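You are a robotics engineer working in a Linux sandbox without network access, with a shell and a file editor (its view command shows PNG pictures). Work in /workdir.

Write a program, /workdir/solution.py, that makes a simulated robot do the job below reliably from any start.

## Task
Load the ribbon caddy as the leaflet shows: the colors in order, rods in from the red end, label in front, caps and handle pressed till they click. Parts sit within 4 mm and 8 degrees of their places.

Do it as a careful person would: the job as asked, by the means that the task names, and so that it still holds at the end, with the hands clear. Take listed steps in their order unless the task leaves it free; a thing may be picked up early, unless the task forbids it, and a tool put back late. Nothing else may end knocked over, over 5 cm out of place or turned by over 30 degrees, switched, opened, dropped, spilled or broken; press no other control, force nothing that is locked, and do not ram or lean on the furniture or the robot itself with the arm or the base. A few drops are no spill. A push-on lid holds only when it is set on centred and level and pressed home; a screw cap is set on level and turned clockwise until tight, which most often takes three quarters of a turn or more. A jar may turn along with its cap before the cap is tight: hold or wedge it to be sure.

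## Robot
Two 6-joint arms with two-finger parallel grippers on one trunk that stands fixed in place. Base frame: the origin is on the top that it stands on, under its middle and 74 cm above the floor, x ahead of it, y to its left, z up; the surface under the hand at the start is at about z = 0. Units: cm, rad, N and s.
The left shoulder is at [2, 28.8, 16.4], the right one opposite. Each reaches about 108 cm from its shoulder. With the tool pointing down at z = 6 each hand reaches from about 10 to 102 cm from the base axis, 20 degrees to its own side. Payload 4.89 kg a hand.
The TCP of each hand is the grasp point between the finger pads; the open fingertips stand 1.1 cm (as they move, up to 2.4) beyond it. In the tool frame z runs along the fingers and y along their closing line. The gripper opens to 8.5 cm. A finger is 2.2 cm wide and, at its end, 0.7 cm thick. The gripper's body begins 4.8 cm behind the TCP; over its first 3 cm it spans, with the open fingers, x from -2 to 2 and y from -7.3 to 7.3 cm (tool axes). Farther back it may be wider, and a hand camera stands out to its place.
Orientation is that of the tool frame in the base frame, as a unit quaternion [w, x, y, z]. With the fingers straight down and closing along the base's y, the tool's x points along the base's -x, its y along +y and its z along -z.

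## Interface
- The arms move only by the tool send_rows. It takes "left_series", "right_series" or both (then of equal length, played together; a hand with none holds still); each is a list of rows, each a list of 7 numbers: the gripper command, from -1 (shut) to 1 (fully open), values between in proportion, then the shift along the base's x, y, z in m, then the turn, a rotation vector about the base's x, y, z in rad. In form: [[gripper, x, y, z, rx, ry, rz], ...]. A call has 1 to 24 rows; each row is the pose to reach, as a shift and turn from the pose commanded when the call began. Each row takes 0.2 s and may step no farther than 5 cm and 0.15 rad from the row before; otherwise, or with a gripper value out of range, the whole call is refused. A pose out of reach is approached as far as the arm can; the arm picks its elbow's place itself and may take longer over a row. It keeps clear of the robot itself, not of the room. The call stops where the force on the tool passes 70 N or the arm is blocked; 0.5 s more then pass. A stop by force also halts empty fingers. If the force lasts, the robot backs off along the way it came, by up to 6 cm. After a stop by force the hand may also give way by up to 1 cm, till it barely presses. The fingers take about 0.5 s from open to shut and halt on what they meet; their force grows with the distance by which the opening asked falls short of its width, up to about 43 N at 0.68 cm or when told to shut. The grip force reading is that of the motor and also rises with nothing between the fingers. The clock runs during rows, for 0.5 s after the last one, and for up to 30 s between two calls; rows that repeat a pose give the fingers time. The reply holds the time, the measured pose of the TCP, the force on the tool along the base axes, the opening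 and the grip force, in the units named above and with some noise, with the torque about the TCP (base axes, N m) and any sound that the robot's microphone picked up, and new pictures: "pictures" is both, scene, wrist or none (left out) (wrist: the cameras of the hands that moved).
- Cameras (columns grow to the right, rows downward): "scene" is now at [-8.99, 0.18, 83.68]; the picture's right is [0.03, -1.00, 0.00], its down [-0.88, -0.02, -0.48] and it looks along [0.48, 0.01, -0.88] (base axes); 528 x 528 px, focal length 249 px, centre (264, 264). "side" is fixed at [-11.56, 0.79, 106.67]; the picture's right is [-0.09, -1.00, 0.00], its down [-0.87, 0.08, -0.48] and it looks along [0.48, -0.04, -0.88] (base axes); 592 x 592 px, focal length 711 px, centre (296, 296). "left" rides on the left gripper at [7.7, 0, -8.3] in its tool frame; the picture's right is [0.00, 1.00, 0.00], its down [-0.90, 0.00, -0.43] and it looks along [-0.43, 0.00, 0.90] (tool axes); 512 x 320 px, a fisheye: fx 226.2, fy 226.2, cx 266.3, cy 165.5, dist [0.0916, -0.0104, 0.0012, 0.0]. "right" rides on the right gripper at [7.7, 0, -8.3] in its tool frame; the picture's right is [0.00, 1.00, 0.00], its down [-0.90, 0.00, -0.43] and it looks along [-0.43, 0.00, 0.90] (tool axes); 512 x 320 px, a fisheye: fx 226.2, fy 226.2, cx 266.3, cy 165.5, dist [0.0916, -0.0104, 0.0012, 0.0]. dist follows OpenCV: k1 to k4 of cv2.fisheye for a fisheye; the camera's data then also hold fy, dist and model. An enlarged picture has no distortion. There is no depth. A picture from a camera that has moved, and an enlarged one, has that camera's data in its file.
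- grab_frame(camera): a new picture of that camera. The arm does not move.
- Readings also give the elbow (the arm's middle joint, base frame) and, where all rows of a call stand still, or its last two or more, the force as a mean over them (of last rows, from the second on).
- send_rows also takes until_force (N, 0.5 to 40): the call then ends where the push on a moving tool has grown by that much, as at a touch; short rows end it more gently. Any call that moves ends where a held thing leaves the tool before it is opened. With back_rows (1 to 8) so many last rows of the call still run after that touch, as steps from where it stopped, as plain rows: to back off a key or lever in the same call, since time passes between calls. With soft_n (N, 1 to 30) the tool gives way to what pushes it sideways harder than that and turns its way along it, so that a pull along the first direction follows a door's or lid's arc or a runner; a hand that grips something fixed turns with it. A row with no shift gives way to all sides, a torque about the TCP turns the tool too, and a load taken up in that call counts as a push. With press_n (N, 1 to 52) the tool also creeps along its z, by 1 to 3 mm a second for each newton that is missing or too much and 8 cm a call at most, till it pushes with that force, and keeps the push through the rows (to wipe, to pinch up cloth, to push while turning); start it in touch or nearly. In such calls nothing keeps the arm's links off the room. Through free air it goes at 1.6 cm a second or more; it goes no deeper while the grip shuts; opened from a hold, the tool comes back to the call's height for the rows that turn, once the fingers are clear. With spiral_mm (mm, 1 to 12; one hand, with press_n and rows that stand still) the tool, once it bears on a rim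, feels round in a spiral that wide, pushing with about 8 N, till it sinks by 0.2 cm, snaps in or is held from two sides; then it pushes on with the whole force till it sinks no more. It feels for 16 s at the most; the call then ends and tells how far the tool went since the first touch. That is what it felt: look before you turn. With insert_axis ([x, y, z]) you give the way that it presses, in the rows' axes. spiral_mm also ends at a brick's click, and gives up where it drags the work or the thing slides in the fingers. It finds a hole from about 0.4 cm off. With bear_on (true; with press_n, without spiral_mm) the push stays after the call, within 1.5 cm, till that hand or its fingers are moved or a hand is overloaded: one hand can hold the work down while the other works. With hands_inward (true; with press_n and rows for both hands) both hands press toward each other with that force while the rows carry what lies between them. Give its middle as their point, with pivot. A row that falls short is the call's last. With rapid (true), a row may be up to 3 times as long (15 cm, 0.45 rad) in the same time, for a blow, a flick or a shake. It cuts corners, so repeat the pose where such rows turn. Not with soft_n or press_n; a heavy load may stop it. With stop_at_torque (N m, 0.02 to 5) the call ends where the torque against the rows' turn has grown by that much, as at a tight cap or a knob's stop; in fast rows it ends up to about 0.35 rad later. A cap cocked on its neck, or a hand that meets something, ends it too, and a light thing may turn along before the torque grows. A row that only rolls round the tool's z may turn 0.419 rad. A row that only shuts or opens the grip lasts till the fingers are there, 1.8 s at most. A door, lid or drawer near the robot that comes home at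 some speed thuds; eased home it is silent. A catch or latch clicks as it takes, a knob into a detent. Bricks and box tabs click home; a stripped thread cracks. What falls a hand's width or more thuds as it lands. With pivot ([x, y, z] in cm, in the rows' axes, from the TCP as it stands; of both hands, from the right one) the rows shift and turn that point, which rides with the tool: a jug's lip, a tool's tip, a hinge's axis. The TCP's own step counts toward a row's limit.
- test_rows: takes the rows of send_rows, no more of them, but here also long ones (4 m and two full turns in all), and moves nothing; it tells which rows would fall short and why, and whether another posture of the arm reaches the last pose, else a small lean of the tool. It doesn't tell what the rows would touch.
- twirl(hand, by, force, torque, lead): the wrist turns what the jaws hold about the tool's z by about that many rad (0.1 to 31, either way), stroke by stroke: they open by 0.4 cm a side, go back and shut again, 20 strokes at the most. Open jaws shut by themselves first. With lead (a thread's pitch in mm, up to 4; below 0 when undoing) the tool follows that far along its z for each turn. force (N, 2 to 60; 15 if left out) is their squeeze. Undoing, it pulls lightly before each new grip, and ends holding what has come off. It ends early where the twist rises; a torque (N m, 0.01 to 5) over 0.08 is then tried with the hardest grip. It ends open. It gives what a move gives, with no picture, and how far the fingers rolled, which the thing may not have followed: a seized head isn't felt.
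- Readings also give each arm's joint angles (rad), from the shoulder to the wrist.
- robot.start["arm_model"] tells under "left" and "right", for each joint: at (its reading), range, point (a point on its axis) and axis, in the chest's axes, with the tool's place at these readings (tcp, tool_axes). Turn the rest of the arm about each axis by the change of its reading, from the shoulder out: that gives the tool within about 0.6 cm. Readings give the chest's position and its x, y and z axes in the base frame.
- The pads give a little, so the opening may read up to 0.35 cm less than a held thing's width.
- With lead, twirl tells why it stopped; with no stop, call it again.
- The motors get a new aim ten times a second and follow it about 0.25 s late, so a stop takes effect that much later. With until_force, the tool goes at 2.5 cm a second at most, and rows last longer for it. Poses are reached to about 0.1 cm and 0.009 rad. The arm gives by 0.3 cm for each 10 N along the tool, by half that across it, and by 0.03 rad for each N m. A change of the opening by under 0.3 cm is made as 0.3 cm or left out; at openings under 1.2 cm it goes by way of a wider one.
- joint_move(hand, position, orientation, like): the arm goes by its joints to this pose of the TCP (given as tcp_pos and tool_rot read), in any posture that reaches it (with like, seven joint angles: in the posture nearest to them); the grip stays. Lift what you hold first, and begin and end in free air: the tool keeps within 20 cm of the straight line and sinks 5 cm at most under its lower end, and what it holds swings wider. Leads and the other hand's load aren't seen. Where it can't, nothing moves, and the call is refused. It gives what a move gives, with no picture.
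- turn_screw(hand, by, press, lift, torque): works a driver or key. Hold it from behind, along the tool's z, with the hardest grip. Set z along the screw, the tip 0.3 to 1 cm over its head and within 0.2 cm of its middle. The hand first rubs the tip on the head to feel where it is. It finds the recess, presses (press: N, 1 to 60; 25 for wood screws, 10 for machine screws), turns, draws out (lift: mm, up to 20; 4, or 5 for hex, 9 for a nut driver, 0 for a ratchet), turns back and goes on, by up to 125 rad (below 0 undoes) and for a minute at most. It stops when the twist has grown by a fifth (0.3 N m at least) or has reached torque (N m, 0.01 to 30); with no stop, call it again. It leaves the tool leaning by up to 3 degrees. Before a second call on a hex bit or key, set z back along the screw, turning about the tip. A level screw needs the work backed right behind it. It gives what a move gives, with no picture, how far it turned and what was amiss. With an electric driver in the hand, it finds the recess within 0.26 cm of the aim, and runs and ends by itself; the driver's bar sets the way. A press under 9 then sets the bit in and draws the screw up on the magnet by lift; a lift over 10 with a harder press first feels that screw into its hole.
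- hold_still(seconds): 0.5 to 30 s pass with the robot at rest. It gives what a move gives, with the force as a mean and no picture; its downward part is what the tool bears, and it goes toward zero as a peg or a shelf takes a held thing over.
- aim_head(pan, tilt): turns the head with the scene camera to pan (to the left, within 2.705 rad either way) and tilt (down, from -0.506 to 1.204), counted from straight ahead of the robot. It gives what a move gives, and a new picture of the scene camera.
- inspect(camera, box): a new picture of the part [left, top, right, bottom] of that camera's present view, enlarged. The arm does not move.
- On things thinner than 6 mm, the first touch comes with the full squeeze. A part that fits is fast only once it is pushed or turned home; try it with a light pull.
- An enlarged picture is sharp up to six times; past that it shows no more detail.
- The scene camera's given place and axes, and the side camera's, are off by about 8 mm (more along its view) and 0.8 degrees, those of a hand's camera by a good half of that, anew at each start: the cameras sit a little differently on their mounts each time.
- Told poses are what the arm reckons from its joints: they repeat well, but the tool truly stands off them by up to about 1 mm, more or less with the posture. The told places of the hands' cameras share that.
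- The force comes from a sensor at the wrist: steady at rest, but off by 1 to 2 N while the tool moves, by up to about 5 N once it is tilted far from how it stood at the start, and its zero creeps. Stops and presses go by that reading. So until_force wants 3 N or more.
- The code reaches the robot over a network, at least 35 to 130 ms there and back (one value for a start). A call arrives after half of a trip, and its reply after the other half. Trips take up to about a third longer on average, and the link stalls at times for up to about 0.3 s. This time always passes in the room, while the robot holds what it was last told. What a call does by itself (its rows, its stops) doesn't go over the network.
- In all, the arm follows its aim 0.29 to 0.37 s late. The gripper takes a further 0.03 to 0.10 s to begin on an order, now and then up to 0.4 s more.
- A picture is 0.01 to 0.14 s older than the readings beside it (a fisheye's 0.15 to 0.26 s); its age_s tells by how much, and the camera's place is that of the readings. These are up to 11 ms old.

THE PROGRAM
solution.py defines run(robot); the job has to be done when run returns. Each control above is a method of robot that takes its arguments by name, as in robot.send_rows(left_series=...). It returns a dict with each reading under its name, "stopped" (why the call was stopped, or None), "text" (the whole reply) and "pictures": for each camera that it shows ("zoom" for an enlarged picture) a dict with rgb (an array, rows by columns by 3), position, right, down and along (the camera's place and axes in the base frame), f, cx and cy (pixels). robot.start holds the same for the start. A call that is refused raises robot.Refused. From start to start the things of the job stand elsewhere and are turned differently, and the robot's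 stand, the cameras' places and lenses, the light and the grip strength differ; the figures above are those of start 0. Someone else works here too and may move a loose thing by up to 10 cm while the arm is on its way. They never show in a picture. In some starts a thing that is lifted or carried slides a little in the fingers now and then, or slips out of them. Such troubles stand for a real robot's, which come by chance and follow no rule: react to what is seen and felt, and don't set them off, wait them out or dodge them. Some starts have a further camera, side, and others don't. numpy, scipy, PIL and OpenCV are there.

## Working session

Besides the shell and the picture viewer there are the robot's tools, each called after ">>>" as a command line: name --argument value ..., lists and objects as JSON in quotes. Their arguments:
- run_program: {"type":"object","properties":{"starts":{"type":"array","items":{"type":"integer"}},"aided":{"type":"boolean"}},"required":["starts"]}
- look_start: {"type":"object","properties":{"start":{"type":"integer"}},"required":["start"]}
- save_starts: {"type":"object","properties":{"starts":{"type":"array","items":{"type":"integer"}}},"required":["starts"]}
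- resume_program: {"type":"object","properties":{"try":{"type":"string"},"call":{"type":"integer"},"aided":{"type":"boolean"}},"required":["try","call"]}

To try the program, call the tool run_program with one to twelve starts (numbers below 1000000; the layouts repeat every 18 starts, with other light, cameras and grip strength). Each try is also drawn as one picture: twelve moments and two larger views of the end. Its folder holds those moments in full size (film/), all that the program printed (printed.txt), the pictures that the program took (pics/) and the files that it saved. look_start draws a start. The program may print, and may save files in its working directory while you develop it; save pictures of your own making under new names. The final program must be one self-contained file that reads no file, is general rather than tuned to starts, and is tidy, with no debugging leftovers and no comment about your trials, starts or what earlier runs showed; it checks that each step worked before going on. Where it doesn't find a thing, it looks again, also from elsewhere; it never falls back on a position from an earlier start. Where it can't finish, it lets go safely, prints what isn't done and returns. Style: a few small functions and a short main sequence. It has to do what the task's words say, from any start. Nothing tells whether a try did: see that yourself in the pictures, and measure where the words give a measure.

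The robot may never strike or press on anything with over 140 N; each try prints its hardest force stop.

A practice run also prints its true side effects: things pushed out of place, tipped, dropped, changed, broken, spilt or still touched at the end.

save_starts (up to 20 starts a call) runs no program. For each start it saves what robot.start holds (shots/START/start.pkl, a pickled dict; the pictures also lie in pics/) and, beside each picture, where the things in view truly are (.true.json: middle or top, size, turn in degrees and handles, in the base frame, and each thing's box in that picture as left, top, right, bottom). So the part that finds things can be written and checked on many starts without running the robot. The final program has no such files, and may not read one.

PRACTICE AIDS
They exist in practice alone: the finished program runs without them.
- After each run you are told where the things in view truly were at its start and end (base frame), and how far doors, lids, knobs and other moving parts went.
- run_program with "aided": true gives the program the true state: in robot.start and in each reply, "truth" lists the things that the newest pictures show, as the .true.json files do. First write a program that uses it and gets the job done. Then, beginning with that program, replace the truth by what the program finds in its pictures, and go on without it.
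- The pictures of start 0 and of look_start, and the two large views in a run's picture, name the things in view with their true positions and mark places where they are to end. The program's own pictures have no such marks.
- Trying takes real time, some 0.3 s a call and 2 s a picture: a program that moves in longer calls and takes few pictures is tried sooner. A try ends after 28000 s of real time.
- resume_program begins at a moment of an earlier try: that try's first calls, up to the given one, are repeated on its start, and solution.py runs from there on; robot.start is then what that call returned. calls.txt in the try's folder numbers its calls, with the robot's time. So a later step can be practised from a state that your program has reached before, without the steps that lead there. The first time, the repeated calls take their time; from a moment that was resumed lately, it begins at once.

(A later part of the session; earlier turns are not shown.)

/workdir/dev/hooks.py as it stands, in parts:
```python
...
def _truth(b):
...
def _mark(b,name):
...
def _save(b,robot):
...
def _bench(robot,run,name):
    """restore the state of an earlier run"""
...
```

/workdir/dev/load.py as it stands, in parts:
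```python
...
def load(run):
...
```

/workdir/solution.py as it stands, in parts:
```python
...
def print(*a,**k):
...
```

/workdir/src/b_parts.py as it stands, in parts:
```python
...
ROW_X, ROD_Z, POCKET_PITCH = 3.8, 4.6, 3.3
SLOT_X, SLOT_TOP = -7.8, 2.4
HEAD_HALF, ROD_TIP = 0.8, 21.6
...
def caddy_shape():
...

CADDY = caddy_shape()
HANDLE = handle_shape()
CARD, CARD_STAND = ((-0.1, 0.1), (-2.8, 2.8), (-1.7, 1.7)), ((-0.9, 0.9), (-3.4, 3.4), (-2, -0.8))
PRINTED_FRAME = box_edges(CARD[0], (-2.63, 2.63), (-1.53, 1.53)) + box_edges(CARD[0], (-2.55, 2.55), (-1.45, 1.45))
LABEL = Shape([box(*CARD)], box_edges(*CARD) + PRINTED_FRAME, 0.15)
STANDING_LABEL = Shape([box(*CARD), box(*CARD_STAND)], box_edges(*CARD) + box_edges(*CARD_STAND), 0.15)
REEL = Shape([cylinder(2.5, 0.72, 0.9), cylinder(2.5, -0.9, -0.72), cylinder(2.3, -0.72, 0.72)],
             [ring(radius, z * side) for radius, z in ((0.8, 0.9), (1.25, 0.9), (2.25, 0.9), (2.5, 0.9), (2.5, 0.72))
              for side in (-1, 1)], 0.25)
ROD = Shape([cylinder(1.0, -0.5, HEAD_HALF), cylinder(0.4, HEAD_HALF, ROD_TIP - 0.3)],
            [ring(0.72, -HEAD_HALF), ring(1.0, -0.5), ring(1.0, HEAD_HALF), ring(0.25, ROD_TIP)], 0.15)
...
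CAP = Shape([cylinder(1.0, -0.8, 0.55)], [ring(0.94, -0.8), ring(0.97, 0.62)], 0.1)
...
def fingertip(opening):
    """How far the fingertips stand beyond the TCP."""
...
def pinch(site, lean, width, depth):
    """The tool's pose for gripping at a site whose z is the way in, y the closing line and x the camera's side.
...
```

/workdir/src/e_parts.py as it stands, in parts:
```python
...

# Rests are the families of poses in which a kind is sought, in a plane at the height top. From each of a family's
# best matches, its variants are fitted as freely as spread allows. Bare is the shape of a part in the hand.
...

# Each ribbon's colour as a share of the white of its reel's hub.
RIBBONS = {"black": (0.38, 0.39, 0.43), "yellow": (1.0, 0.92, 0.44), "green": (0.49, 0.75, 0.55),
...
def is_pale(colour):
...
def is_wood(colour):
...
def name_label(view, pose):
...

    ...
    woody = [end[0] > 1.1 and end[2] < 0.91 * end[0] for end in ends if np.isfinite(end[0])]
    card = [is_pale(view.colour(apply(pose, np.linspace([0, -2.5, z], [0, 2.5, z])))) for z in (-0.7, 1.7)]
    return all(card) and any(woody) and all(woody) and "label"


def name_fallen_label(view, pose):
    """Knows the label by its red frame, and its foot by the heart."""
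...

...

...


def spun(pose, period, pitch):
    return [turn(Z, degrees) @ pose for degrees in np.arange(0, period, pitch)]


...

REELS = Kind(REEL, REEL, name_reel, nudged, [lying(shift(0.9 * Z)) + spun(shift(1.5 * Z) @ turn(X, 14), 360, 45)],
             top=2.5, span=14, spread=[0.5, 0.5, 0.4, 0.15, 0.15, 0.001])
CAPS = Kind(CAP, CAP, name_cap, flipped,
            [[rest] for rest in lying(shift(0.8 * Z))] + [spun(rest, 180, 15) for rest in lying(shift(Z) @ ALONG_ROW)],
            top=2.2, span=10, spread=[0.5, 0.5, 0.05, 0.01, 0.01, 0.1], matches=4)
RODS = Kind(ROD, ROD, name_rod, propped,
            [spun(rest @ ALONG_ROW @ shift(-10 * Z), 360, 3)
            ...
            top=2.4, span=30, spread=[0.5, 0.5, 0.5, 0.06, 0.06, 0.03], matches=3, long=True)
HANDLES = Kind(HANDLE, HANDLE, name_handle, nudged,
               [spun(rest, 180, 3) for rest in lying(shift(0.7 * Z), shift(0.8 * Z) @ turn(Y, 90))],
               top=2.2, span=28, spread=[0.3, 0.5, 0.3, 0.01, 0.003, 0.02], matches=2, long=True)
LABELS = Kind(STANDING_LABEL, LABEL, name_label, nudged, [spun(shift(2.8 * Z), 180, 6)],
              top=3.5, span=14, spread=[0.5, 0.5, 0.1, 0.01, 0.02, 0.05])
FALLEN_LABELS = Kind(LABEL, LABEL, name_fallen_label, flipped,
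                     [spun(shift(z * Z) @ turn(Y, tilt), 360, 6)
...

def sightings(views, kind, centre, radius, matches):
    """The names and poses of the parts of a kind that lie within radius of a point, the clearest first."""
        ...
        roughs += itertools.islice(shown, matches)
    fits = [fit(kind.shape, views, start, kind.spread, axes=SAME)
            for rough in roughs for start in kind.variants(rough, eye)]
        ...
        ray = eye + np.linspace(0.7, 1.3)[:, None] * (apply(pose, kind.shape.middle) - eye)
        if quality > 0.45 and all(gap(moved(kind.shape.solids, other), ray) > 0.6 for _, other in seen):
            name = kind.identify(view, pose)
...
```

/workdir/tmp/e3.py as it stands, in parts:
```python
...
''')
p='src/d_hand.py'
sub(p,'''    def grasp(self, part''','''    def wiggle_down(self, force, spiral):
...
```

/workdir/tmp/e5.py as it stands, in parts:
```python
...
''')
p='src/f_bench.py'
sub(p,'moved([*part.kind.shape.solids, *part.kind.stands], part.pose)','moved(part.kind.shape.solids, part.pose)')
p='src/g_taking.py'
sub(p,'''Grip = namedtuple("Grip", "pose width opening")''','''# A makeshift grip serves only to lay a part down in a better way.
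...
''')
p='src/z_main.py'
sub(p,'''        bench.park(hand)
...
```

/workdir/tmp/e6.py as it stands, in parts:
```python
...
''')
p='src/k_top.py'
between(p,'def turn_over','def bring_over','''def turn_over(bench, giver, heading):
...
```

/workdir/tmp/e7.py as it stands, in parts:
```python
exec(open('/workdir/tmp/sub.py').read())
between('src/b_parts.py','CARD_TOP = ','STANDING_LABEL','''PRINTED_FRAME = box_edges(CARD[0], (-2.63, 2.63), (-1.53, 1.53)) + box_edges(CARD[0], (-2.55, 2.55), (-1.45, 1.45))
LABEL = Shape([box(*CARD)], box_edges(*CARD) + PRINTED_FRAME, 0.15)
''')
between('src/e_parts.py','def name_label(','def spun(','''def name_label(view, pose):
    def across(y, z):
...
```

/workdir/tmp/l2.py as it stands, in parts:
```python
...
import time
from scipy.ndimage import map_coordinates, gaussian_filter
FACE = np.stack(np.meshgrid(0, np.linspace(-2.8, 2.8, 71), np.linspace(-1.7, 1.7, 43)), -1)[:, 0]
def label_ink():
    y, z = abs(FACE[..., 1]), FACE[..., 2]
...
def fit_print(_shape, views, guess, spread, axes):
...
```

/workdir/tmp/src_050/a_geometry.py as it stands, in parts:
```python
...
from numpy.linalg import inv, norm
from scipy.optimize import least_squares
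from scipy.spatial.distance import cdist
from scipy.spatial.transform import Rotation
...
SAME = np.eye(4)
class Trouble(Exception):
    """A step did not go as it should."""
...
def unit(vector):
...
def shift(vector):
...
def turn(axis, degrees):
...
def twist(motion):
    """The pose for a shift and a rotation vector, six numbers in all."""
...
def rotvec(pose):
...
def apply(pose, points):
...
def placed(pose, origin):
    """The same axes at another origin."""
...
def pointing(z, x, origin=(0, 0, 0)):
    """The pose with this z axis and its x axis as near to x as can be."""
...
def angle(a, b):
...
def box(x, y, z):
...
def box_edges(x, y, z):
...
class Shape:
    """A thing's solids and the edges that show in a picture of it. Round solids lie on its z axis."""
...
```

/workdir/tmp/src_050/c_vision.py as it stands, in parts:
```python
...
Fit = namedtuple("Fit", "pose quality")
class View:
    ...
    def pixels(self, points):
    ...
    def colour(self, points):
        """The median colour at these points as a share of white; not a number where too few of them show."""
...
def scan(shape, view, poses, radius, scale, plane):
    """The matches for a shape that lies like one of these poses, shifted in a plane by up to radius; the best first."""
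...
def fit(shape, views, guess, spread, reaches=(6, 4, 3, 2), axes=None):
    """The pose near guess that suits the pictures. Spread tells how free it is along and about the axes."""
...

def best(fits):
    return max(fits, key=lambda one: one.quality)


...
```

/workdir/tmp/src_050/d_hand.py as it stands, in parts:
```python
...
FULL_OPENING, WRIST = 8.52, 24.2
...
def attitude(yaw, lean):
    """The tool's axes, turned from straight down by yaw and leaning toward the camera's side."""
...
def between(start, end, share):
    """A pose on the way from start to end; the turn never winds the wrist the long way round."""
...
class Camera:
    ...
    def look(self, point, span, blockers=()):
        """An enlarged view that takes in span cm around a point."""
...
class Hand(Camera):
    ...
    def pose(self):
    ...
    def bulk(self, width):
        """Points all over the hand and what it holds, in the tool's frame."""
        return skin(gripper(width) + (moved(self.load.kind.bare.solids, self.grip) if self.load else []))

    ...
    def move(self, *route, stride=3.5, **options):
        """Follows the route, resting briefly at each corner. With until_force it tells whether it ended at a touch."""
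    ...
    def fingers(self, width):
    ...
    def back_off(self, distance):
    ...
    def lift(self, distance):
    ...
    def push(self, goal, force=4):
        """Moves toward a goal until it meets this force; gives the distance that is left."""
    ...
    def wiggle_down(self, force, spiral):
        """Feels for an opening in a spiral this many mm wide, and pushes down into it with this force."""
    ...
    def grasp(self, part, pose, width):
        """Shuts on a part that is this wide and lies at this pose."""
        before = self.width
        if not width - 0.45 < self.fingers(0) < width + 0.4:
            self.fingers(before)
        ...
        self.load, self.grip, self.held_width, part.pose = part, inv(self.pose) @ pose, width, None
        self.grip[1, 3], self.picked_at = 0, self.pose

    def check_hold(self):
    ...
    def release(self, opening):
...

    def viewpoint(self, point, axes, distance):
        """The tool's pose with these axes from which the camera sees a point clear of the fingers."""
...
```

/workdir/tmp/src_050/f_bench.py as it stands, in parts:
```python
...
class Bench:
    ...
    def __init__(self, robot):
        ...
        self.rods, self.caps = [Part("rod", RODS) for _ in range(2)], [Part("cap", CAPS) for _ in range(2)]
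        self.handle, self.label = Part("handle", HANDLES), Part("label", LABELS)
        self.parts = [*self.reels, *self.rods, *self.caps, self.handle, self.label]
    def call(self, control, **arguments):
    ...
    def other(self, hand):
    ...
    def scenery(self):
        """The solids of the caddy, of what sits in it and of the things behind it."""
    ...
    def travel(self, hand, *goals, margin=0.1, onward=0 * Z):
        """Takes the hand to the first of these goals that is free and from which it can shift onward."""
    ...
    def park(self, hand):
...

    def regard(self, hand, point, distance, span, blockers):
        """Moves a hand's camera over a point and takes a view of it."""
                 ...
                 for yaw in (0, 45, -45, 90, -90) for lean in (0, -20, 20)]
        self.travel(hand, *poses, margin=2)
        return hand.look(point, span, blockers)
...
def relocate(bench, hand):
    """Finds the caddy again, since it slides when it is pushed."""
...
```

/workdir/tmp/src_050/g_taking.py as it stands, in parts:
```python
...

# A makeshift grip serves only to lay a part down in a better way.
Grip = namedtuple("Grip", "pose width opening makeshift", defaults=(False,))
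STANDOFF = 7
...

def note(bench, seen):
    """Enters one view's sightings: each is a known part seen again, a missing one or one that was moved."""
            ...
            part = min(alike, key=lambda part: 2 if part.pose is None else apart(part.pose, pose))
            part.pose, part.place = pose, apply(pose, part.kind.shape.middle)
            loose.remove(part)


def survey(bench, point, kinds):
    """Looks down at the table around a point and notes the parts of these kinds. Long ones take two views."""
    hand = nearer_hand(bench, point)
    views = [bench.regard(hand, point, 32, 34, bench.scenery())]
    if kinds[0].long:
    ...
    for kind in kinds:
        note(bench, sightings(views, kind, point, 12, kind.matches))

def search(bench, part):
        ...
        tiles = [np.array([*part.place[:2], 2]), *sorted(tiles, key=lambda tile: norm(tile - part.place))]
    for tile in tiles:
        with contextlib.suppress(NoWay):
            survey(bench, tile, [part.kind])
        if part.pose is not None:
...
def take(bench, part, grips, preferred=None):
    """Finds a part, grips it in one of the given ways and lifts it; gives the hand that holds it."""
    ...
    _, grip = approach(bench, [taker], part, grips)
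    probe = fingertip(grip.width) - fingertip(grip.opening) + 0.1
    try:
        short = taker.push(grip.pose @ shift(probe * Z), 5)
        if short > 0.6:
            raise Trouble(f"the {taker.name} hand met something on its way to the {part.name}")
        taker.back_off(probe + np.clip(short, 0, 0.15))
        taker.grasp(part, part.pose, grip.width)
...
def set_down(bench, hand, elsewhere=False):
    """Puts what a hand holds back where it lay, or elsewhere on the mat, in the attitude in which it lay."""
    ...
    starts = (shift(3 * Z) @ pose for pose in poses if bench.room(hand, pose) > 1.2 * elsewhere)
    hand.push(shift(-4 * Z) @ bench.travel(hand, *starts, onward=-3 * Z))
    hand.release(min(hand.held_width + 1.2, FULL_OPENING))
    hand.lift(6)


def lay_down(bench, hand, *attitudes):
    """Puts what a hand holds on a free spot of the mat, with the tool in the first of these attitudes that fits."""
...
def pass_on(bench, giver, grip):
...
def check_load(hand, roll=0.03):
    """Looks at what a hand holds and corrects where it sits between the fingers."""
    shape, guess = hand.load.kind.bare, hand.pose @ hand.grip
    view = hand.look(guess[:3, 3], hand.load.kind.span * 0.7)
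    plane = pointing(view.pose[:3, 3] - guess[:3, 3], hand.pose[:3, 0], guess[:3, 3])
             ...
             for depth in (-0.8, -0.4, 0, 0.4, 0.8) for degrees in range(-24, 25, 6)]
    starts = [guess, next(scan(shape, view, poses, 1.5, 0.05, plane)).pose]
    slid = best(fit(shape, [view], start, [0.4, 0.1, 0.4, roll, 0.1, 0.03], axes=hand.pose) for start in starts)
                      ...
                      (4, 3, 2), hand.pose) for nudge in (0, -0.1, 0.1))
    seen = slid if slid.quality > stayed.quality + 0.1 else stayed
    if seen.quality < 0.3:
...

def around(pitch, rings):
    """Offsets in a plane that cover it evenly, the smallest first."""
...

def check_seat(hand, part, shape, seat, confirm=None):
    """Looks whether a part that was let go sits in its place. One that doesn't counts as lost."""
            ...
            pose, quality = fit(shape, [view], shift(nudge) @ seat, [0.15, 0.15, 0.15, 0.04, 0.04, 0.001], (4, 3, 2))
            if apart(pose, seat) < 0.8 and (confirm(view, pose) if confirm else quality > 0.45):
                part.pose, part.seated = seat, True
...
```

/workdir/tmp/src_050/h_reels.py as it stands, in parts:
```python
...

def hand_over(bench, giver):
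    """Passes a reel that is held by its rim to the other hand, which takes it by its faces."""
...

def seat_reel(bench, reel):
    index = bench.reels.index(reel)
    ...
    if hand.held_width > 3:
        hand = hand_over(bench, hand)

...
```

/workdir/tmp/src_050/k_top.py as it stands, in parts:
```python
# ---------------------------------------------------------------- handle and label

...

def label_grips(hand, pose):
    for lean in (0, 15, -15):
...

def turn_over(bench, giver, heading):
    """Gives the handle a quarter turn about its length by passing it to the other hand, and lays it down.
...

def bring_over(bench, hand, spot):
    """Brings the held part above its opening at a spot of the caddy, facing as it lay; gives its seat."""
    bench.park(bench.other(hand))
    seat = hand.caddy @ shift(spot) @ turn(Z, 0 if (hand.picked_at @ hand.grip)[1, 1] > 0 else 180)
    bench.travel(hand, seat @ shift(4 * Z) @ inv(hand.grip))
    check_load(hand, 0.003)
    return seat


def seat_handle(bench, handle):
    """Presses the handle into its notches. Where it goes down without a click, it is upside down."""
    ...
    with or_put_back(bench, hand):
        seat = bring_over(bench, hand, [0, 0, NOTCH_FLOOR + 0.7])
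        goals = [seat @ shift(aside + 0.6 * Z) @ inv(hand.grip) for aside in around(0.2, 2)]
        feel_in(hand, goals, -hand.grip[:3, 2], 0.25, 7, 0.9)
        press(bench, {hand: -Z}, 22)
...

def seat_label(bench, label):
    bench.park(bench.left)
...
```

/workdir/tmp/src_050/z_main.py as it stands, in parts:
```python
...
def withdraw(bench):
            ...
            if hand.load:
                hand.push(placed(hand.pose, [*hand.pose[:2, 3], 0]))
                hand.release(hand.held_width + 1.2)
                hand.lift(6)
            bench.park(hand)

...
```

View /workdir/tmp/a.png

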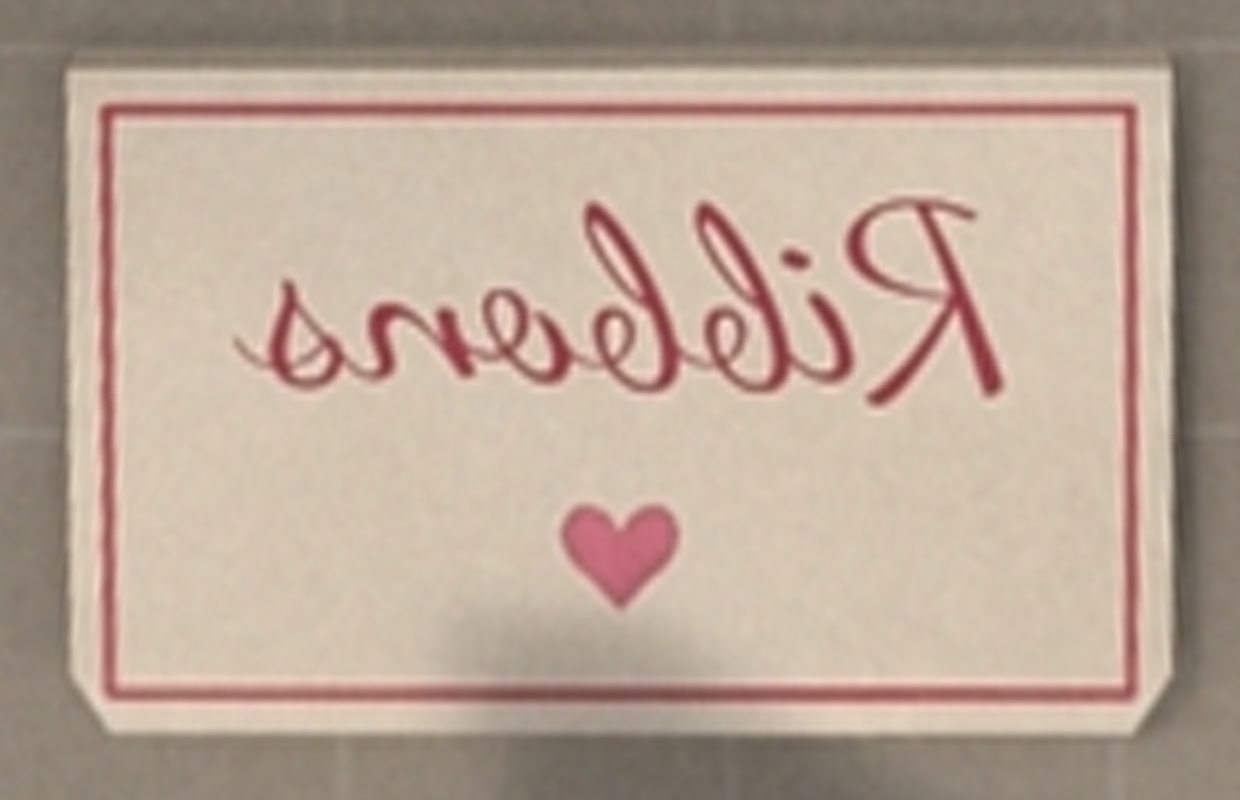

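```bash
cd /workdir && for f in runs/050_start4*/trace.txt runs/048_start3*/trace.txt; do awk '/== label/{p=1} p&&/shut/{printf "%s ",$4}' $f; done; echo; cat > tmp/ed1.py <<'EOF'
exec(open('/workdir/tmp/sub.py').read())
sub('src/a_geometry.py','from scipy.optimize import least_squares\n','from scipy.ndimage import map_coordinates\nfrom scipy.optimize import least_squares\n')
sub('src/b_parts.py','''PRINTED_FRAME = box_edges(CARD[0], (-2.63, 2.63), (-1.53, 1.53)) + box_edges(CARD[0], (-2.55, 2.55), (-1.45, 1.45))
LABEL = Shape([box(*CARD)], box_edges(*CARD) + PRINTED_FRAME, 0.15)
''','''LABEL = Shape([box(*CARD)], box_edges(*CARD) + box_edges(CARD[0], (-2.57, 2.57), (-1.47, 1.47)), 0.15)
LABEL_FACE = np.stack(np.meshgrid(0, np.linspace(*CARD[1], 113), np.linspace(*CARD[2], 69)), -1)[:, 0]
''')
sub('src/b_parts.py','''CADDY = caddy_shape()
''','''def label_ink(points):
    """How red the label is at these points of either face: its frame, its heart and its lettering."""
    y, z = np.abs(points[..., 1]), points[..., 2]
    line = np.abs(np.maximum(y - 2.6, np.abs(z) - 1.5)) < 0.03
    return 1.5 * line + (np.hypot(y, z + 0.75) < 0.27) + 0.3 * ((y < 1.9) & (np.abs(z - 0.4) < 0.4))


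CADDY = caddy_shape()
''')
sub('src/c_vision.py','''def best(fits):''','''def fit_print(_shape, views, guess, spread, _reaches=None, axes=SAME):
    """Like fit, for the label: goes by its red print. The quality is the share of the pattern that is explained."""
    view, pivot = views[0], placed(axes, guess[:3, 3])
    redness = np.minimum(np.log((view.smooth + 5) / np.sqrt(view.white)) @ [1, -2, 1], 0.6)
    face = LABEL_FACE + math.copysign(0.1, apply(inv(guess), view.pose[:3, 3])[0]) * X

    def posed(x):
        return pivot @ twist(x * spread) @ inv(pivot) @ guess

    def pattern(image, blur):
        image = cv2.GaussianBlur(image, (0, 0), blur).ravel()
        return unit(image - image.mean() + 1e-9)

    def misses(x, blur, ink):
        columns, rows = np.moveaxis(view.pixels(apply(posed(x), face)), 2, 0)
        return np.r_[pattern(map_coordinates(redness, [rows, columns], order=1, mode="nearest"), blur) - ink, 0.03 * x]

    x = np.zeros(6)
    for blur in (5, 2.5, 1.6):
        result = least_squares(misses, x, args=(blur, pattern(label_ink(face), blur)), max_nfev=12)
        x = result.x
    return Fit(posed(x), max(0, 1 - result.cost) ** 2)


def best(fits):''')
between('src/e_parts.py','# Rests are the families','# Each ribbon','''# Rests are the families of poses in which a kind is sought, in a plane at the height top, and slants the yaws and
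# leans from which it is looked for. From each of a family's best matches, its variants are fitted as freely as spread
# allows. Bare is the shape of a part in the hand.
Kind = namedtuple("Kind", "shape bare identify variants rests top span spread matches long fit slants",
                  defaults=(6, False, fit, [(0, 0)]))

''')
between('src/e_parts.py','def name_fallen_label','def spun','''def name_loose_label(view, pose):
    return is_pale(view.colour(apply(pose, np.linspace([0, -2.3, -1.25], [0, 2.3, -1.25])))) and "label"


''')
between('src/e_parts.py','FALLEN_LABELS =','def sightings','''LOOSE_LABELS = Kind(LABEL, LABEL, name_loose_label, flipped,
                    [spun(shift(z * Z) @ turn(Y, tilt) @ turn(X, roll), 360, 6)
                     for z, tilt, roll in ((0.7, 90, 0), (1.7, 65, 0), (3.6, 27, 0), (3.3, 0, 0), (3.5, 0, 25))],
                    top=2.5, span=14, spread=[0.5, 0.5, 0.7, 0.15, 0.15, 0.1], matches=2, fit=fit_print,
                    slants=[(0, 20), (90, 20), (-90, 20), (0, -20)])


class Part:
    """A part of the kit, seen as one of its kinds. Its pose is None while it is held or lost.

    Place is where to look for it first.
    """

    def __init__(self, name, *kinds):
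        self.name, self.kinds, self.kind, self.pose, self.place = name, kinds, kinds[0], None, None
        self.seated, self.tries, self.failed_grips, self.upside_down = False, 0, [], False


''')
sub('src/e_parts.py','fits = [fit(kind.shape, views','fits = [kind.fit(kind.shape, views')
sub('src/e_parts.py','''    card = [is_pale(view.colour(apply(pose, np.linspace([0, -2.5, z], [0, 2.5, z])))) for z in (-0.7, 1.7)]
    return all(card) and any(woody) and all(woody) and "label"
''','''    top = view.colour(apply(pose, np.linspace([0, -2.5, 1.7], [0, 2.5, 1.7])))
    return is_pale(top) and any(woody) and all(woody) and "label"
''')
sub('src/f_bench.py','Part("label", LABELS)','Part("label", LABELS, LOOSE_LABELS)')
between('src/f_bench.py','    def regard','        self.travel(hand, *poses, margin=2)','''    def regard(self, hand, point, distance, span, blockers, slant=(0, 0)):
        """Moves a hand's camera over a point, if it can with this yaw and lean, and takes a view of it."""
        slants = [slant, *itertools.product((0, 45, -45, 90, -90), (0, -20, 20))]
        poses = [hand.viewpoint(point, attitude(-yaw * hand.side, lean), distance) for yaw, lean in slants]
''')
sub('src/d_hand.py','if not width - 0.45 < self.fingers(0)','if not max(width - 0.45, width / 2) < self.fingers(0)')
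g='src/g_taking.py'
sub(g,'''# A makeshift grip serves only to lay a part down in a better way.
Grip = namedtuple("Grip", "pose width opening makeshift", defaults=(False,))''','''# A makeshift grip serves only to lay a part down in a better way. Where the fingertips touch down, they shut by
# clearance higher up.
Grip = namedtuple("Grip", "pose width opening makeshift clearance", defaults=(False, 0.25))''')
sub(g,'def note(bench, seen):','def note(bench, kind, seen):')
sub(g,'''            part.pose, part.place = pose, apply(pose, part.kind.shape.middle)
            loose''','''            part.kind, part.pose, part.place = kind, pose, apply(pose, kind.shape.middle)
            loose''')
sub(g,'def survey(bench, point, kinds):','def survey(bench, point, kinds, slant=(0, 0)):')
sub(g,'34, bench.scenery())]','34, bench.scenery(), slant)]')
sub(g,'note(bench, sightings','note(bench, kind, sightings')
sub(g,'''    for tile in tiles:
        with contextlib.suppress(NoWay):
            survey(bench, tile, [part.kind])''','''    for tile, slant in itertools.product(tiles, part.kinds[-1].slants):
        with contextlib.suppress(NoWay):
            survey(bench, tile, part.kinds, slant)''')
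sub(g,'''    probe = fingertip(grip.width) - fingertip(grip.opening) + 0.1
    try:
        short = taker.push(grip.pose @ shift(probe * Z), 5)''','''    growth = fingertip(grip.width) - fingertip(grip.opening)
    try:
        short = taker.push(grip.pose @ shift((growth + 0.1) * Z), 5)''')
sub(g,'taker.back_off(probe + np.clip(short, 0, 0.15))','taker.back_off(growth + min(0.1 + max(short, 0), grip.clearance))')
sub(g,'''    hand.push(shift(-4 * Z) @ bench.travel(hand, *starts, onward=-3 * Z))
    hand.release(min(hand.held_width + 1.2, FULL_OPENING))
    hand.lift(6)
''','''    bench.travel(hand, *starts, onward=-3 * Z)
    hand.put_down()
''')
sub('src/d_hand.py','''    def viewpoint(''','''    def put_down(self):
        """Lowers the load until it bears on something, and leaves it there."""
        self.push(placed(self.pose, [*self.pose[:2, 3], -1]))
        self.release(self.held_width + 1.2)
        self.lift(6)

    def viewpoint(''')
sub('src/z_main.py','''                hand.push(placed(hand.pose, [*hand.pose[:2, 3], 0]))
                hand.release(hand.held_width + 1.2)
                hand.lift(6)
''','''                hand.put_down()
''')
sub(g,'''    shape, guess = hand.load.kind.bare, hand.pose @ hand.grip
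    view = hand.look(guess[:3, 3], hand.load.kind.span * 0.7)''','''    kind, guess = hand.load.kind, hand.pose @ hand.grip
    view = hand.look(guess[:3, 3], kind.span * 0.7)''')
between(g,'    starts = [guess, next(scan(shape','    seen = slid if','''    slid = best(kind.fit(kind.shape, [view], start, [0.4, 0.1, 0.4, roll, 0.1, 0.03], axes=hand.pose)
                for start in (guess, next(scan(kind.shape, view, poses, 1.5, 0.05, plane)).pose))
    stayed = best(kind.fit(kind.shape, [view], shift(nudge * hand.pose[:3, 1]) @ guess,
                           [0.1, 0.1, 0.1, roll, 0.02, 0.02], (4, 3, 2), hand.pose) for nudge in (0, -0.1, 0.1))
''')
sub(g,'def check_seat(hand, part, shape, seat, confirm=None):','def check_seat(hand, part, shape, seat):')
sub(g,'(confirm(view, pose) if confirm else quality > 0.45)','quality > 0.45')
# bare is no longer needed: a label in the hand is a loose one
sub('src/d_hand.py','self.load.kind.bare.solids','self.load.kind.shape.solids')
e='src/e_parts.py'
sub(e,'''# allows. Bare is the shape of a part in the hand.
Kind = namedtuple("Kind", "shape bare identify''','''# allows.
Kind = namedtuple("Kind", "shape identify''')
for a,b in (('Kind(REEL, REEL,','Kind(REEL,'),('Kind(CAP, CAP,','Kind(CAP,'),('Kind(ROD, ROD,','Kind(ROD,'),('Kind(HANDLE, HANDLE,','Kind(HANDLE,'),('Kind(STANDING_LABEL, LABEL,','Kind(STANDING_LABEL,'),('Kind(LABEL, LABEL,','Kind(LABEL,')): sub(e,a,b)
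sub('src/d_hand.py','''        self.grip[1, 3], self.picked_at = 0, self.pose
''','''        self.grip[1, 3], self.picked_at, part.kind = 0, self.pose, part.kinds[-1]
''')
sub(e,'''    """A part of the kit, seen as one of its kinds. Its pose is None while it is held or lost.

    Place is where to look for it first.
    """''','''    """A part of the kit. It is seen as one of its kinds; the last of them is the bare part.

    Its pose is None while it is held or lost; place is where to look for it first.
    """''')
# hand_over moves to the general section
h='src/h_reels.py'
between(h,'def hand_over','def seat_reel','')
sub(h,'hand = hand_over(bench, hand)','hand = hand_over(bench, hand, Z, 1.8, -1.0)')
sub(g,'def around(','''def hand_over(bench, giver, normal, thickness, depth):
    """Passes a flat part that is held by its edges to the other hand, which takes it by its faces; gives that hand.

    The taker comes from the side opposite the giver's camera and reaches depth beyond the part's middle.
    """
    def site():
        across = giver.grip[:3, :3] @ normal
        return pointing(across * np.sign(across[2]), X, giver.grip[:3, 3])

    lean = math.degrees(rotvec(site())[1])
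    meetings = [bench.caddy @ shift([x, y * giver.side, z + lean / 7]) @ attitude(-90 * giver.side, 45 - lean / 2)
                for y in (22, 17) for x in (2, 6) for z in (12, 15, 18)]
    poses = [meeting @ inv(site()) for meeting in meetings]
    try:
        bench.travel(giver, *poses, margin=2, onward=-8 * poses[0][:3, 2])
    except NoWay:
        set_down(bench, giver, elsewhere=True)
        raise
    check_load(giver)
    meeting = giver.pose @ site()
    faces = pointing(meeting[:3, 0], -giver.side * meeting[:3, 1], meeting[:3, 3])
    return pass_on(bench, giver, Grip(pinch(faces, 0, thickness, depth), thickness, thickness + 1.8))


def around(''')
k='src/k_top.py'
sub(k,'# ---------------------------------------------------------------- handle and label','# ---------------------------------------------------------------- handle')
between(k,'def label_grips','def turn_over','')
between(k,'def bring_over','def seat_handle','''def bring_over(bench, hand, spot):
    """Brings the held part above its opening at a spot of the caddy, if it can facing as it lay; gives its seat."""
    bench.park(bench.other(hand))
    aloft = shift(4 * Z) @ inv(hand.grip)
    yaws = (0, 180) if (hand.picked_at @ hand.grip)[1, 1] > 0 else (180, 0)
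    goals = (hand.caddy @ shift(spot) @ turn(Z, yaw) @ aloft for yaw in yaws)
    return bench.travel(hand, *goals, onward=-4 * Z) @ inv(aloft)


''')
sub(k,'''NOTCH_FLOOR + 0.7])
''','''NOTCH_FLOOR + 0.7])
        check_load(hand, 0.003)
''')
between(k,'def seat_label',None,'''# ---------------------------------------------------------------- label

def face_grips(hand, pose):
    """The ways to take the label out of its stand."""
    for lean, site in itertools.product((0, 15, -15), crosswise(hand, pose @ shift(1.7 * Z))):
        yield Grip(pinch(site, lean, 0.2, 1.7), 0.2, 2)


def end_grips(pose):
    """The ways to take a loose label by its ends: from its top where it stands, or else square to its face."""
    up, upper_face = pose[:3, 2], pose[:3, 0] * np.sign(pose[2, 0])
    if up[2] > 0.7:
        for aside, face in itertools.product((0, 0.8), (upper_face, -upper_face)):
            yield Grip(pinch(pointing(-up, face, apply(pose, 1.7 * Z) + aside * face), 0, 5.6, 1.3), 5.6, 7)
    elif upper_face[2] > 0.5:
        for end in (-1, 1):
            site = pointing(-upper_face, end * up, pose[:3, 3] - 0.7 * up[2] * up)
            yield Grip(pinch(site, 0, 5.6, 0.35), 5.6, 7, makeshift=end > 0, clearance=-0.03)


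def take_label(bench, label):
    """Takes the label so that its foot points along the fingers. One that lay flat is handed over for that."""
    def grips(hand, pose):
        return face_grips(hand, pose) if label.kind is LABELS else end_grips(pose)

    for _ in range(3):
        hand = take(bench, label, grips, bench.right)
        foot = -hand.grip[:3, 2]
        if foot[2] > 0.7:
            return hand
        if foot[0] > 0.7:
            bench.park(bench.other(hand))
            return hand_over(bench, hand, X, 0.2, -0.1)
        lay_down(bench, hand, attitude(90 * hand.side, 0), attitude(-90 * hand.side, 0))
    raise Trouble("the label does not lie right")


def feel_label(bench, hand, label, seat):
    """Feels with the shut fingers whether the label's top is at its height. One that isn't counts as lost."""
    hand.width, top = 0, hand.caddy @ shift([SLOT_X - 0.3, 0, seat[2, 3] + 1.7 + fingertip(0)])
    start = bench.travel(hand, *(top @ shift(2 * Z) @ attitude(yaw * hand.side, 0) for yaw in (-90, 90)))
    height = hand.push(shift(-2.8 * Z) @ start, 3.5) - 0.8
    hand.lift(5)
    if abs(height) > 0.25:
        label.pose = None
        raise Trouble("the label is not in its holder")
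    label.pose, label.seated = seat, True


def seat_label(bench, label):
    bench.park(bench.left)
    relocate(bench, bench.right)
    hand = take_label(bench, label)
    seat = bring_over(bench, hand, [SLOT_X, 0, 2.9])
    if hand.held_width > 3:
        check_load(hand, 0.003)
    hand.move(*(seat @ shift(height * Z) @ inv(hand.grip) for height in (4, 2.1)))
    hand.wiggle_down(6, 4)
    if (inv(seat) @ hand.pose @ hand.grip)[2, 3] > 0.9:
        hand.lift(3)
        lay_down(bench, hand, seat @ inv(hand.grip) @ shift(-(seat @ inv(hand.grip))[:3, 3]))
        raise Trouble("the label does not go in")
    hand.release(hand.held_width + 1.1)
    hand.lift(4)
    feel_label(bench, hand, label, seat)


''')
sub(k,"lay_down(bench, hand, seat @ inv(hand.grip) @ shift(-(seat @ inv(hand.grip))[:3, 3]))","lay_down(bench, hand, placed(hand.pose, 0 * Z))")
EOF
python3 tmp/ed1.py && ./build.sh && awk 'length>120' solution.py; python3 -m pyflakes solution.py 2>&1 | head
```

```text
0.2 0.2 0.2 0.2 0.2 0.2 0.0 0.2 0.18 0.0 0.0 0.0 0.0 0.0 0.0 0.19 0.21 0.2 0.19 0.19 0.19 0.22 0.19 0.21 0.2 0.2 0.21 0.2 0.2 0.2 0.19 
python3.13: No module named pyflakes
```

```bash
cd /workdir && cat > tmp/ed2.py <<'EOF'
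exec(open('/workdir/tmp/sub.py').read())
sub('src/b_parts.py','SLOT_X, SLOT_TOP = -7.8, 2.4','SLOT_X, SLOT_TOP, LABEL_Z = -7.8, 2.4, 2.9')
sub('src/k_top.py','seat[2, 3] + 1.7 + fingertip(0)','LABEL_Z + 1.7 + fingertip(0)')
sub('src/k_top.py','[SLOT_X, 0, 2.9]','[SLOT_X, 0, LABEL_Z]')
EOF
python3 tmp/ed2.py; cat > dev/lab2.py <<'EOF'

def _lab(b):
    b.head.look(apply(b.caddy,[-8,-8,2]),50)
    return [(apply(inv(b.caddy),t['centre']).round(1).tolist(),t['tilt'],t['yaw']) for t in _truth(b) if 'label' in t['name']]
def _drop(b,spot,yaw,lean,roll):
    h=b.right; b.park(b.left); L=b.label; L.seated=False; seat=L.pose; h.width=2
    g=next(face_grips(h,seat)).pose
    L.pose=None; b.travel(h,shift(5*Z)@g); h.move(g); h.grasp(L,seat,0.2); h.lift(5)
    b.travel(h,b.caddy@shift(spot)@turn(Z,yaw)@turn(Y,lean)@turn(X,roll)@inv(b.caddy)@placed(seat,b.caddy[:3,3])@inv(h.grip),margin=-1)
    h.fingers(4); b.call('hold_still',seconds=1); recover(b)
_RUN,_DROPS='050_start406',[([-11,-15,6],0,20,0),([-8,-1,9],0,0,0),([-12,-8,8],70,30,0),([-12,8,8],-50,-30,0),([-10.5,0,6],0,-20,0),([-3,-20,4],20,0,0)]
def run(robot):
    b=_bench(robot,_RUN,'label'); _B[0]=b
    try:
        for d in [None]+_DROPS:
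            if d: _drop(b,*d)
            n=_N[0]; print('trial',d,_lab(b))
            persist(b,seat_one,seat_label,[b.label]); b.park(b.right); print('  result',_lab(b),_N[0]-n)
    except Trouble as e: print('GAVE UP',e,_lab(b))
    finally: _mark(b,'end'); _save(b,robot)
EOF
./build.sh dev/lab2.py; export OMP_NUM_THREADS=1 OPENBLAS_NUM_THREADS=1; cat > tmp/l4.py <<'EOF'
exec(open('/workdir/dev/load.py').read())
import time
def tl(L,d):
    T=d['truth'] or L['truth'] or []
    return [(x['centre'],x['tilt'],x['yaw']) for x in T if 'label' in x['name']]
for run,sel in [('042_start%d'%k,lambda V:V[-1:]) for k in (109,110,114,115)]+[('050_start406',lambda V:[d for d in V if d['call'] in (665,671)]),('052_start406',lambda V:V[2:3])]:
    L=load(run)
    for d in sel(L['views']):
        v=d['view']; close=d['tag']!='regard'; t0=time.time()
        T=tl(L,d) or [([21.1,-15.2,1.7],117,-90)]; c=np.array(T[0][0]) if close and T else d['point']
        S=sightings([v],LOOSE_LABELS,c,1.7 if close else 12,1 if close else 2)
        print(run,d['call'],d['tag'],T,'%.1fs'%(time.time()-t0),[(p[:3,3].round(2),round(angle(p[:3,2],Z)),round(fit_print(0,[v],p,LOOSE_LABELS.spread).quality,2)) for n,p in S])
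EOF
python3 tmp/l4.py
```

```text
042_start109 733 regard [([27.3, 2.1, 3.8], 27, -90.0)] 8.7s [(array([27.3 ,  2.09,  3.76]), 26, np.float64(0.63))]
042_start110 974 regard [([26.6, -0.1, 2.5], 0, -87.0)] 10.6s []
042_start114 723 regard [([21.1, -5.2, 1.8], 121, -90.0)] 10.6s [(array([21.19, -5.25,  2.  ]), 120, np.float64(0.73))]
042_start115 848 regard [([23.0, -15.1, 2.8], 0, -91.0)] 11.3s []
050_start406 665 regard [([21.1, -15.2, 1.7], 117, -90)] 7.7s [(array([ 21.2 , -15.2 ,   1.98]), 120, np.float64(0.75))]
050_start406 671 examine [([21.1, -15.2, 1.7], 117, -90)] 4.2s [(array([ 21.23, -15.2 ,   1.95]), 121, np.float64(0.74))]
052_start406 645 _lab [([27.2, -24.2, 0.9], 90, -90.0)] 2.8s [(array([ 27.23, -24.25,   1.08]), 90, np.float64(0.76))]
```

```bash
cd /workdir && export OMP_NUM_THREADS=1 OPENBLAS_NUM_THREADS=1; python3 - <<'EOF'
exec(open('/workdir/tmp/sub.py').read())
sub('src/b_parts.py','''    line = np.abs(np.maximum(y - 2.6, np.abs(z) - 1.5)) < 0.03
    return 1.5 * line +''','''    line = np.exp(-(np.maximum(y - 2.625, np.abs(z) - 1.52) / 0.04) ** 2)
    return line +''')
EOF
python3 tmp/l4.py; ./build.sh dev/lab2.py
```

```text
042_start109 733 regard [([27.3, 2.1, 3.8], 27, -90.0)] 7.5s []
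042_start110 974 regard [([26.6, -0.1, 2.5], 0, -87.0)] 7.4s []
042_start114 723 regard [([21.1, -5.2, 1.8], 121, -90.0)] 8.6s [(array([21.24, -5.24,  1.69]), 121, np.float64(0.76))]
042_start115 848 regard [([23.0, -15.1, 2.8], 0, -91.0)] 11.1s []
050_start406 665 regard [([21.1, -15.2, 1.7], 117, -90)] 11.1s [(array([ 21.25, -15.19,   1.66]), 121, np.float64(0.78))]
050_start406 671 examine [([21.1, -15.2, 1.7], 117, -90)] 4.6s [(array([ 21.21, -15.14,   1.78]), 121, np.float64(0.75))]
052_start406 645 _lab [([27.2, -24.2, 0.9], 90, -90.0)] 4.4s [(array([ 27.31, -24.25,   0.95]), 90, np.float64(0.77))]
```

>>> resume_program --try "050_start406" --call 662 --aided true

```text
start 406: the program ran to its end; ended at 1404 s after 145 calls; force stops 0; side effects: none; picture: runs/053_start406/film.png
truly, at the start (base frame, cm): purple satin reel middle [35.8, -15.3, 1.7], turned -110.0 degrees; blue satin reel middle [31.6, 20.7, 1.7], turned -56.0 degrees; green satin reel middle [27.1, -28.2, 1.7], turned 32.0 degrees; yellow satin reel middle [39.6, 23.5, 1.7], turned 90.0 degrees; black satin reel middle [44.9, -16.4, 1.7], turned -9.0 degrees; white satin reel middle [31.0, 36.3, 1.3], turned 82.0 degrees; pink satin reel middle [48.1, -24.4, 1.4], turned 125.0 degrees; red satin reel middle [41.8, 34.9, 1.6], turned 7.0 degrees; orange satin reel middle [16.5, -16.0, 1.3], turned 120.0 degrees; brown satin reel middle [18.0, 31.1, 1.6], turned -49.0 degrees; red headed rod middle [23.6, 2.1, 2.4], turned -180.0 degrees; red headed rod middle [20.0, 2.1, 2.4], turned -180.0 degrees; caddy label middle [23.0, -15.2, 2.8], turned -90.0 degrees; white rod cap middle [23.6, 15.9, 1.6], turned -91.0 degrees; white rod cap middle [23.0, 21.8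, 1.6], turned -90.0 degrees; caddy handle middle [44.7, 2.3, 1.5], turned -90.0 degrees
truly, at the end (base frame, cm): purple satin reel middle [38.3, 8.9, 4.6], turned 180.0 degrees; blue satin reel middle [38.3, 5.6, 4.6], turned 0.0 degrees; green satin reel middle [38.3, 2.2, 4.6], turned 0.0 degrees; yellow satin reel middle [38.3, -1.0, 4.6], turned 0.0 degrees; black satin reel middle [38.3, -4.3, 4.6], turned 0.0 degrees; white satin reel middle [30.7, 8.9, 4.6], turned 0.0 degrees; pink satin reel middle [30.7, 5.6, 4.6], turned 180.0 degrees; red satin reel middle [30.7, 2.3, 4.6], turned 0.0 degrees; orange satin reel middle [30.7, -1.0, 4.6], turned 180.0 degrees; brown satin reel middle [30.7, -4.3, 4.6], turned 180.0 degrees; red headed rod middle [38.4, 2.1, 4.5], turned 180.0 degrees; red headed rod middle [30.7, 2.1, 4.5], turned 180.0 degrees; caddy label middle [21.2, -15.2, 1.8], turned -90.0 degrees; white rod cap middle [38.4, 13.1, 4.5], turned 180.0 degrees; white rod cap middle [30.7, 13.1, 4.5], turned 180.0 degrees; caddy handle middle [34.5, 2.3, 10.7], turned 90.0 degrees
 [633] trial None [([-13.3, -17.5, 1.7], 121, -90.0)]
label [649] Trying again: there is no free way to grip the label.
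label [673] Trying again: there is no free way to grip the label.
label [698] Trying again: there is no free way to grip the label.
label [723] Trying again: there is no free way to grip the label.
label [743] Trying again: there is no free way to grip the label.
label [766] Trying again: there is no free way to grip the label.
label [777] GAVE UP a step failed six times [([-13.3, -17.4, 1.7], 121, -90.0)]
```

```bash
cd /workdir && export OMP_NUM_THREADS=1 OPENBLAS_NUM_THREADS=1; python3 - <<'EOF'
exec(open('/workdir/tmp/sub.py').read())
sub('src/k_top.py','''        for end in (-1, 1):
            site = pointing(-upper_face, end * up, pose[:3, 3] - 0.7 * up[2] * up)
            yield Grip(pinch(site, 0, 5.6, 0.35), 5.6, 7, makeshift=end > 0, clearance=-0.03)
''','''        for share, end in itertools.product((0, 1), (-1, 1)):
            site = pointing(-upper_face, end * up, pose[:3, 3] - 0.7 * up[2] * up)
            lean = share * (90 - angle(end * up, Z))
            yield Grip(pinch(site, lean, 5.6, 0.35), 5.6, 7, makeshift=end > 0 or lean < -10, clearance=-0.03)
''')
sub('src/k_top.py','or else square to its face."""','else by reaching past its face."""')
sub('src/k_top.py','if foot[0] > 0.7:','if foot[0] > 0.7 and foot[2] < 0.2:')
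EOF
cat > tmp/l5.py <<'EOF'
exec(open('/workdir/dev/load.py').read())
L=load('042_start109'); d=L['views'][-1]; v=d['view']
_f=fit_print
def f(*a,**k):
    r=_f(*a,**k); print(a[2][:3,3].round(2),round(angle(a[2][:3,2],Z)),'->',r.pose[:3,3].round(2),round(angle(r.pose[:3,2],Z)),round(r.quality,2),v.colour(apply(r.pose, np.linspace([0, -2.3, -1.25], [0, 2.3, -1.25])))); return r
print(sightings([v],LOOSE_LABELS._replace(fit=f),d['point'],12,2))
EOF
python3 tmp/l5.py
```

```text
[27.42  2.13  3.6 ] 27 -> [27.36  2.09  3.52] 26 0.67 [nan nan nan]
[27.42  2.13  3.6 ] 153 -> [27.68  2.09  4.07] 164 0.12 [0.755 0.738 0.732]
[27.42 -3.67  3.6 ] 27 -> [27.36 -3.14  5.13] 23 0.01 [0.505 0.458 0.402]
[27.42 -3.67  3.6 ] 153 -> [27.77 -3.88  2.18] 118 0.05 [0.569 0.542 0.482]
[30.32 -6.57  3.3 ] 0 -> [30.69 -6.55  3.55] 18 0.03 [nan nan nan]
[30.32 -6.57  3.3 ] 180 -> [30.5  -6.41  3.78] 153 0.04 [0.401 0.36  0.326]
[31.92 -6.57  3.3 ] 0 -> [31.82 -6.68  3.6 ] 24 0.02 [nan nan nan]
[31.92 -6.57  3.3 ] 180 -> [32.28 -6.73  1.43] 161 0.04 [nan nan nan]
[30.32 -6.57  3.5 ] 25 -> [30.36 -6.38  4.33] 20 0.03 [0.346 0.305 0.287]
[30.32 -6.57  3.5 ] 155 -> [30.07 -6.43  4.73] 120 0.02 [0.379 0.265 0.262]
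[32.42 10.83  3.5 ] 25 -> [33.5  11.77  0.31] 40 0.07 [nan nan nan]
[32.42 10.83  3.5 ] 155 -> [33.5  11.74  0.4 ] 165 0.07 [nan nan nan]
[]
```

```bash
cd /workdir && python3 - <<'EOF'
exec(open('/workdir/tmp/sub.py').read())
sub('src/e_parts.py','''    return is_pale(view.colour(apply(pose, np.linspace([0, -2.3, -1.25], [0, 2.3, -1.25])))) and "label"
''','''    foot = view.colour(apply(pose, np.linspace([0, -2.3, -1.25], [0, 2.3, -1.25])))
    return not is_wood(foot) and "label"
''')
EOF
./build.sh dev/lab2.py
```

```text
(no output)
```

>>> resume_program --try "050_start406" --call 662 --aided true

```text
start 406: the program ran to its end; ended at 1824 s after 269 calls; force stops 0; side effects: none; picture: runs/054_start406/film.png
truly, at the start (base frame, cm): purple satin reel middle [35.8, -15.3, 1.7], turned -110.0 degrees; blue satin reel middle [31.6, 20.7, 1.7], turned -56.0 degrees; green satin reel middle [27.1, -28.2, 1.7], turned 32.0 degrees; yellow satin reel middle [39.6, 23.5, 1.7], turned 90.0 degrees; black satin reel middle [44.9, -16.4, 1.7], turned -9.0 degrees; white satin reel middle [31.0, 36.3, 1.3], turned 82.0 degrees; pink satin reel middle [48.1, -24.4, 1.4], turned 125.0 degrees; red satin reel middle [41.8, 34.9, 1.6], turned 7.0 degrees; orange satin reel middle [16.5, -16.0, 1.3], turned 120.0 degrees; brown satin reel middle [18.0, 31.1, 1.6], turned -49.0 degrees; red headed rod middle [23.6, 2.1, 2.4], turned -180.0 degrees; red headed rod middle [20.0, 2.1, 2.4], turned -180.0 degrees; caddy label middle [23.0, -15.2, 2.8], turned -90.0 degrees; white rod cap middle [23.6, 15.9, 1.6], turned -91.0 degrees; white rod cap middle [23.0, 21.8, 1.6], turned -90.0 degrees; caddy handle middle [44.7, 2.3, 1.5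], turned -90.0 degrees
truly, at the end (base frame, cm): purple satin reel middle [38.7, 8.9, 4.6], turned -180.0 degrees; blue satin reel middle [38.7, 5.6, 4.6], turned 0.0 degrees; green satin reel middle [38.7, 2.3, 4.6], turned 0.0 degrees; yellow satin reel middle [38.7, -1.0, 4.6], turned 0.0 degrees; black satin reel middle [38.7, -4.3, 4.6], turned 0.0 degrees; white satin reel middle [31.1, 8.9, 4.6], turned 0.0 degrees; pink satin reel middle [31.1, 5.6, 4.6], turned -180.0 degrees; red satin reel middle [31.1, 2.3, 4.6], turned 0.0 degrees; orange satin reel middle [31.1, -1.0, 4.6], turned -180.0 degrees; brown satin reel middle [31.1, -4.3, 4.6], turned -180.0 degrees; red headed rod middle [38.8, 2.1, 4.5], turned -180.0 degrees; red headed rod middle [31.1, 2.1, 4.5], turned -180.0 degrees; caddy label middle [27.1, 2.3, 2.9], turned 90.0 degrees; white rod cap middle [38.7, 13.1, 4.5], turned -180.0 degrees; white rod cap middle [31.1, 13.1, 4.5], turned -180.0 degrees; caddy handle middle [34.9, 2.3, 10.7], turned 90.0 degrees
 [633] trial None [([-13.3, -17.5, 1.7], 121, -90.0)]
label [648] Trying again: the right hand missed the label.
label [693]   [693] stopped stopped in row 3 (right hand): the held thing left the tool; the commanded pose is now the measured one
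label [695] Trying again: the right hand was stopped: stopped in row 3 (right hand): the held thing left the tool; the commanded pose is now the measured one.
label [738]   [738] stopped stopped in row 3 (left hand): it sank and bears again, or is held from two sides; the commanded pose is now the measured one
label [744] Trying again: the label is not in its holder.
label [761] Trying again: there is no free way to grip the label.
label [848] Trying again: the label is not clear from close by.
label [891] Trying again: the label is not clear from close by.
label [901] GAVE UP a step failed six times [([-7.8, 0.1, 2.8], 0, 90.0)]
```

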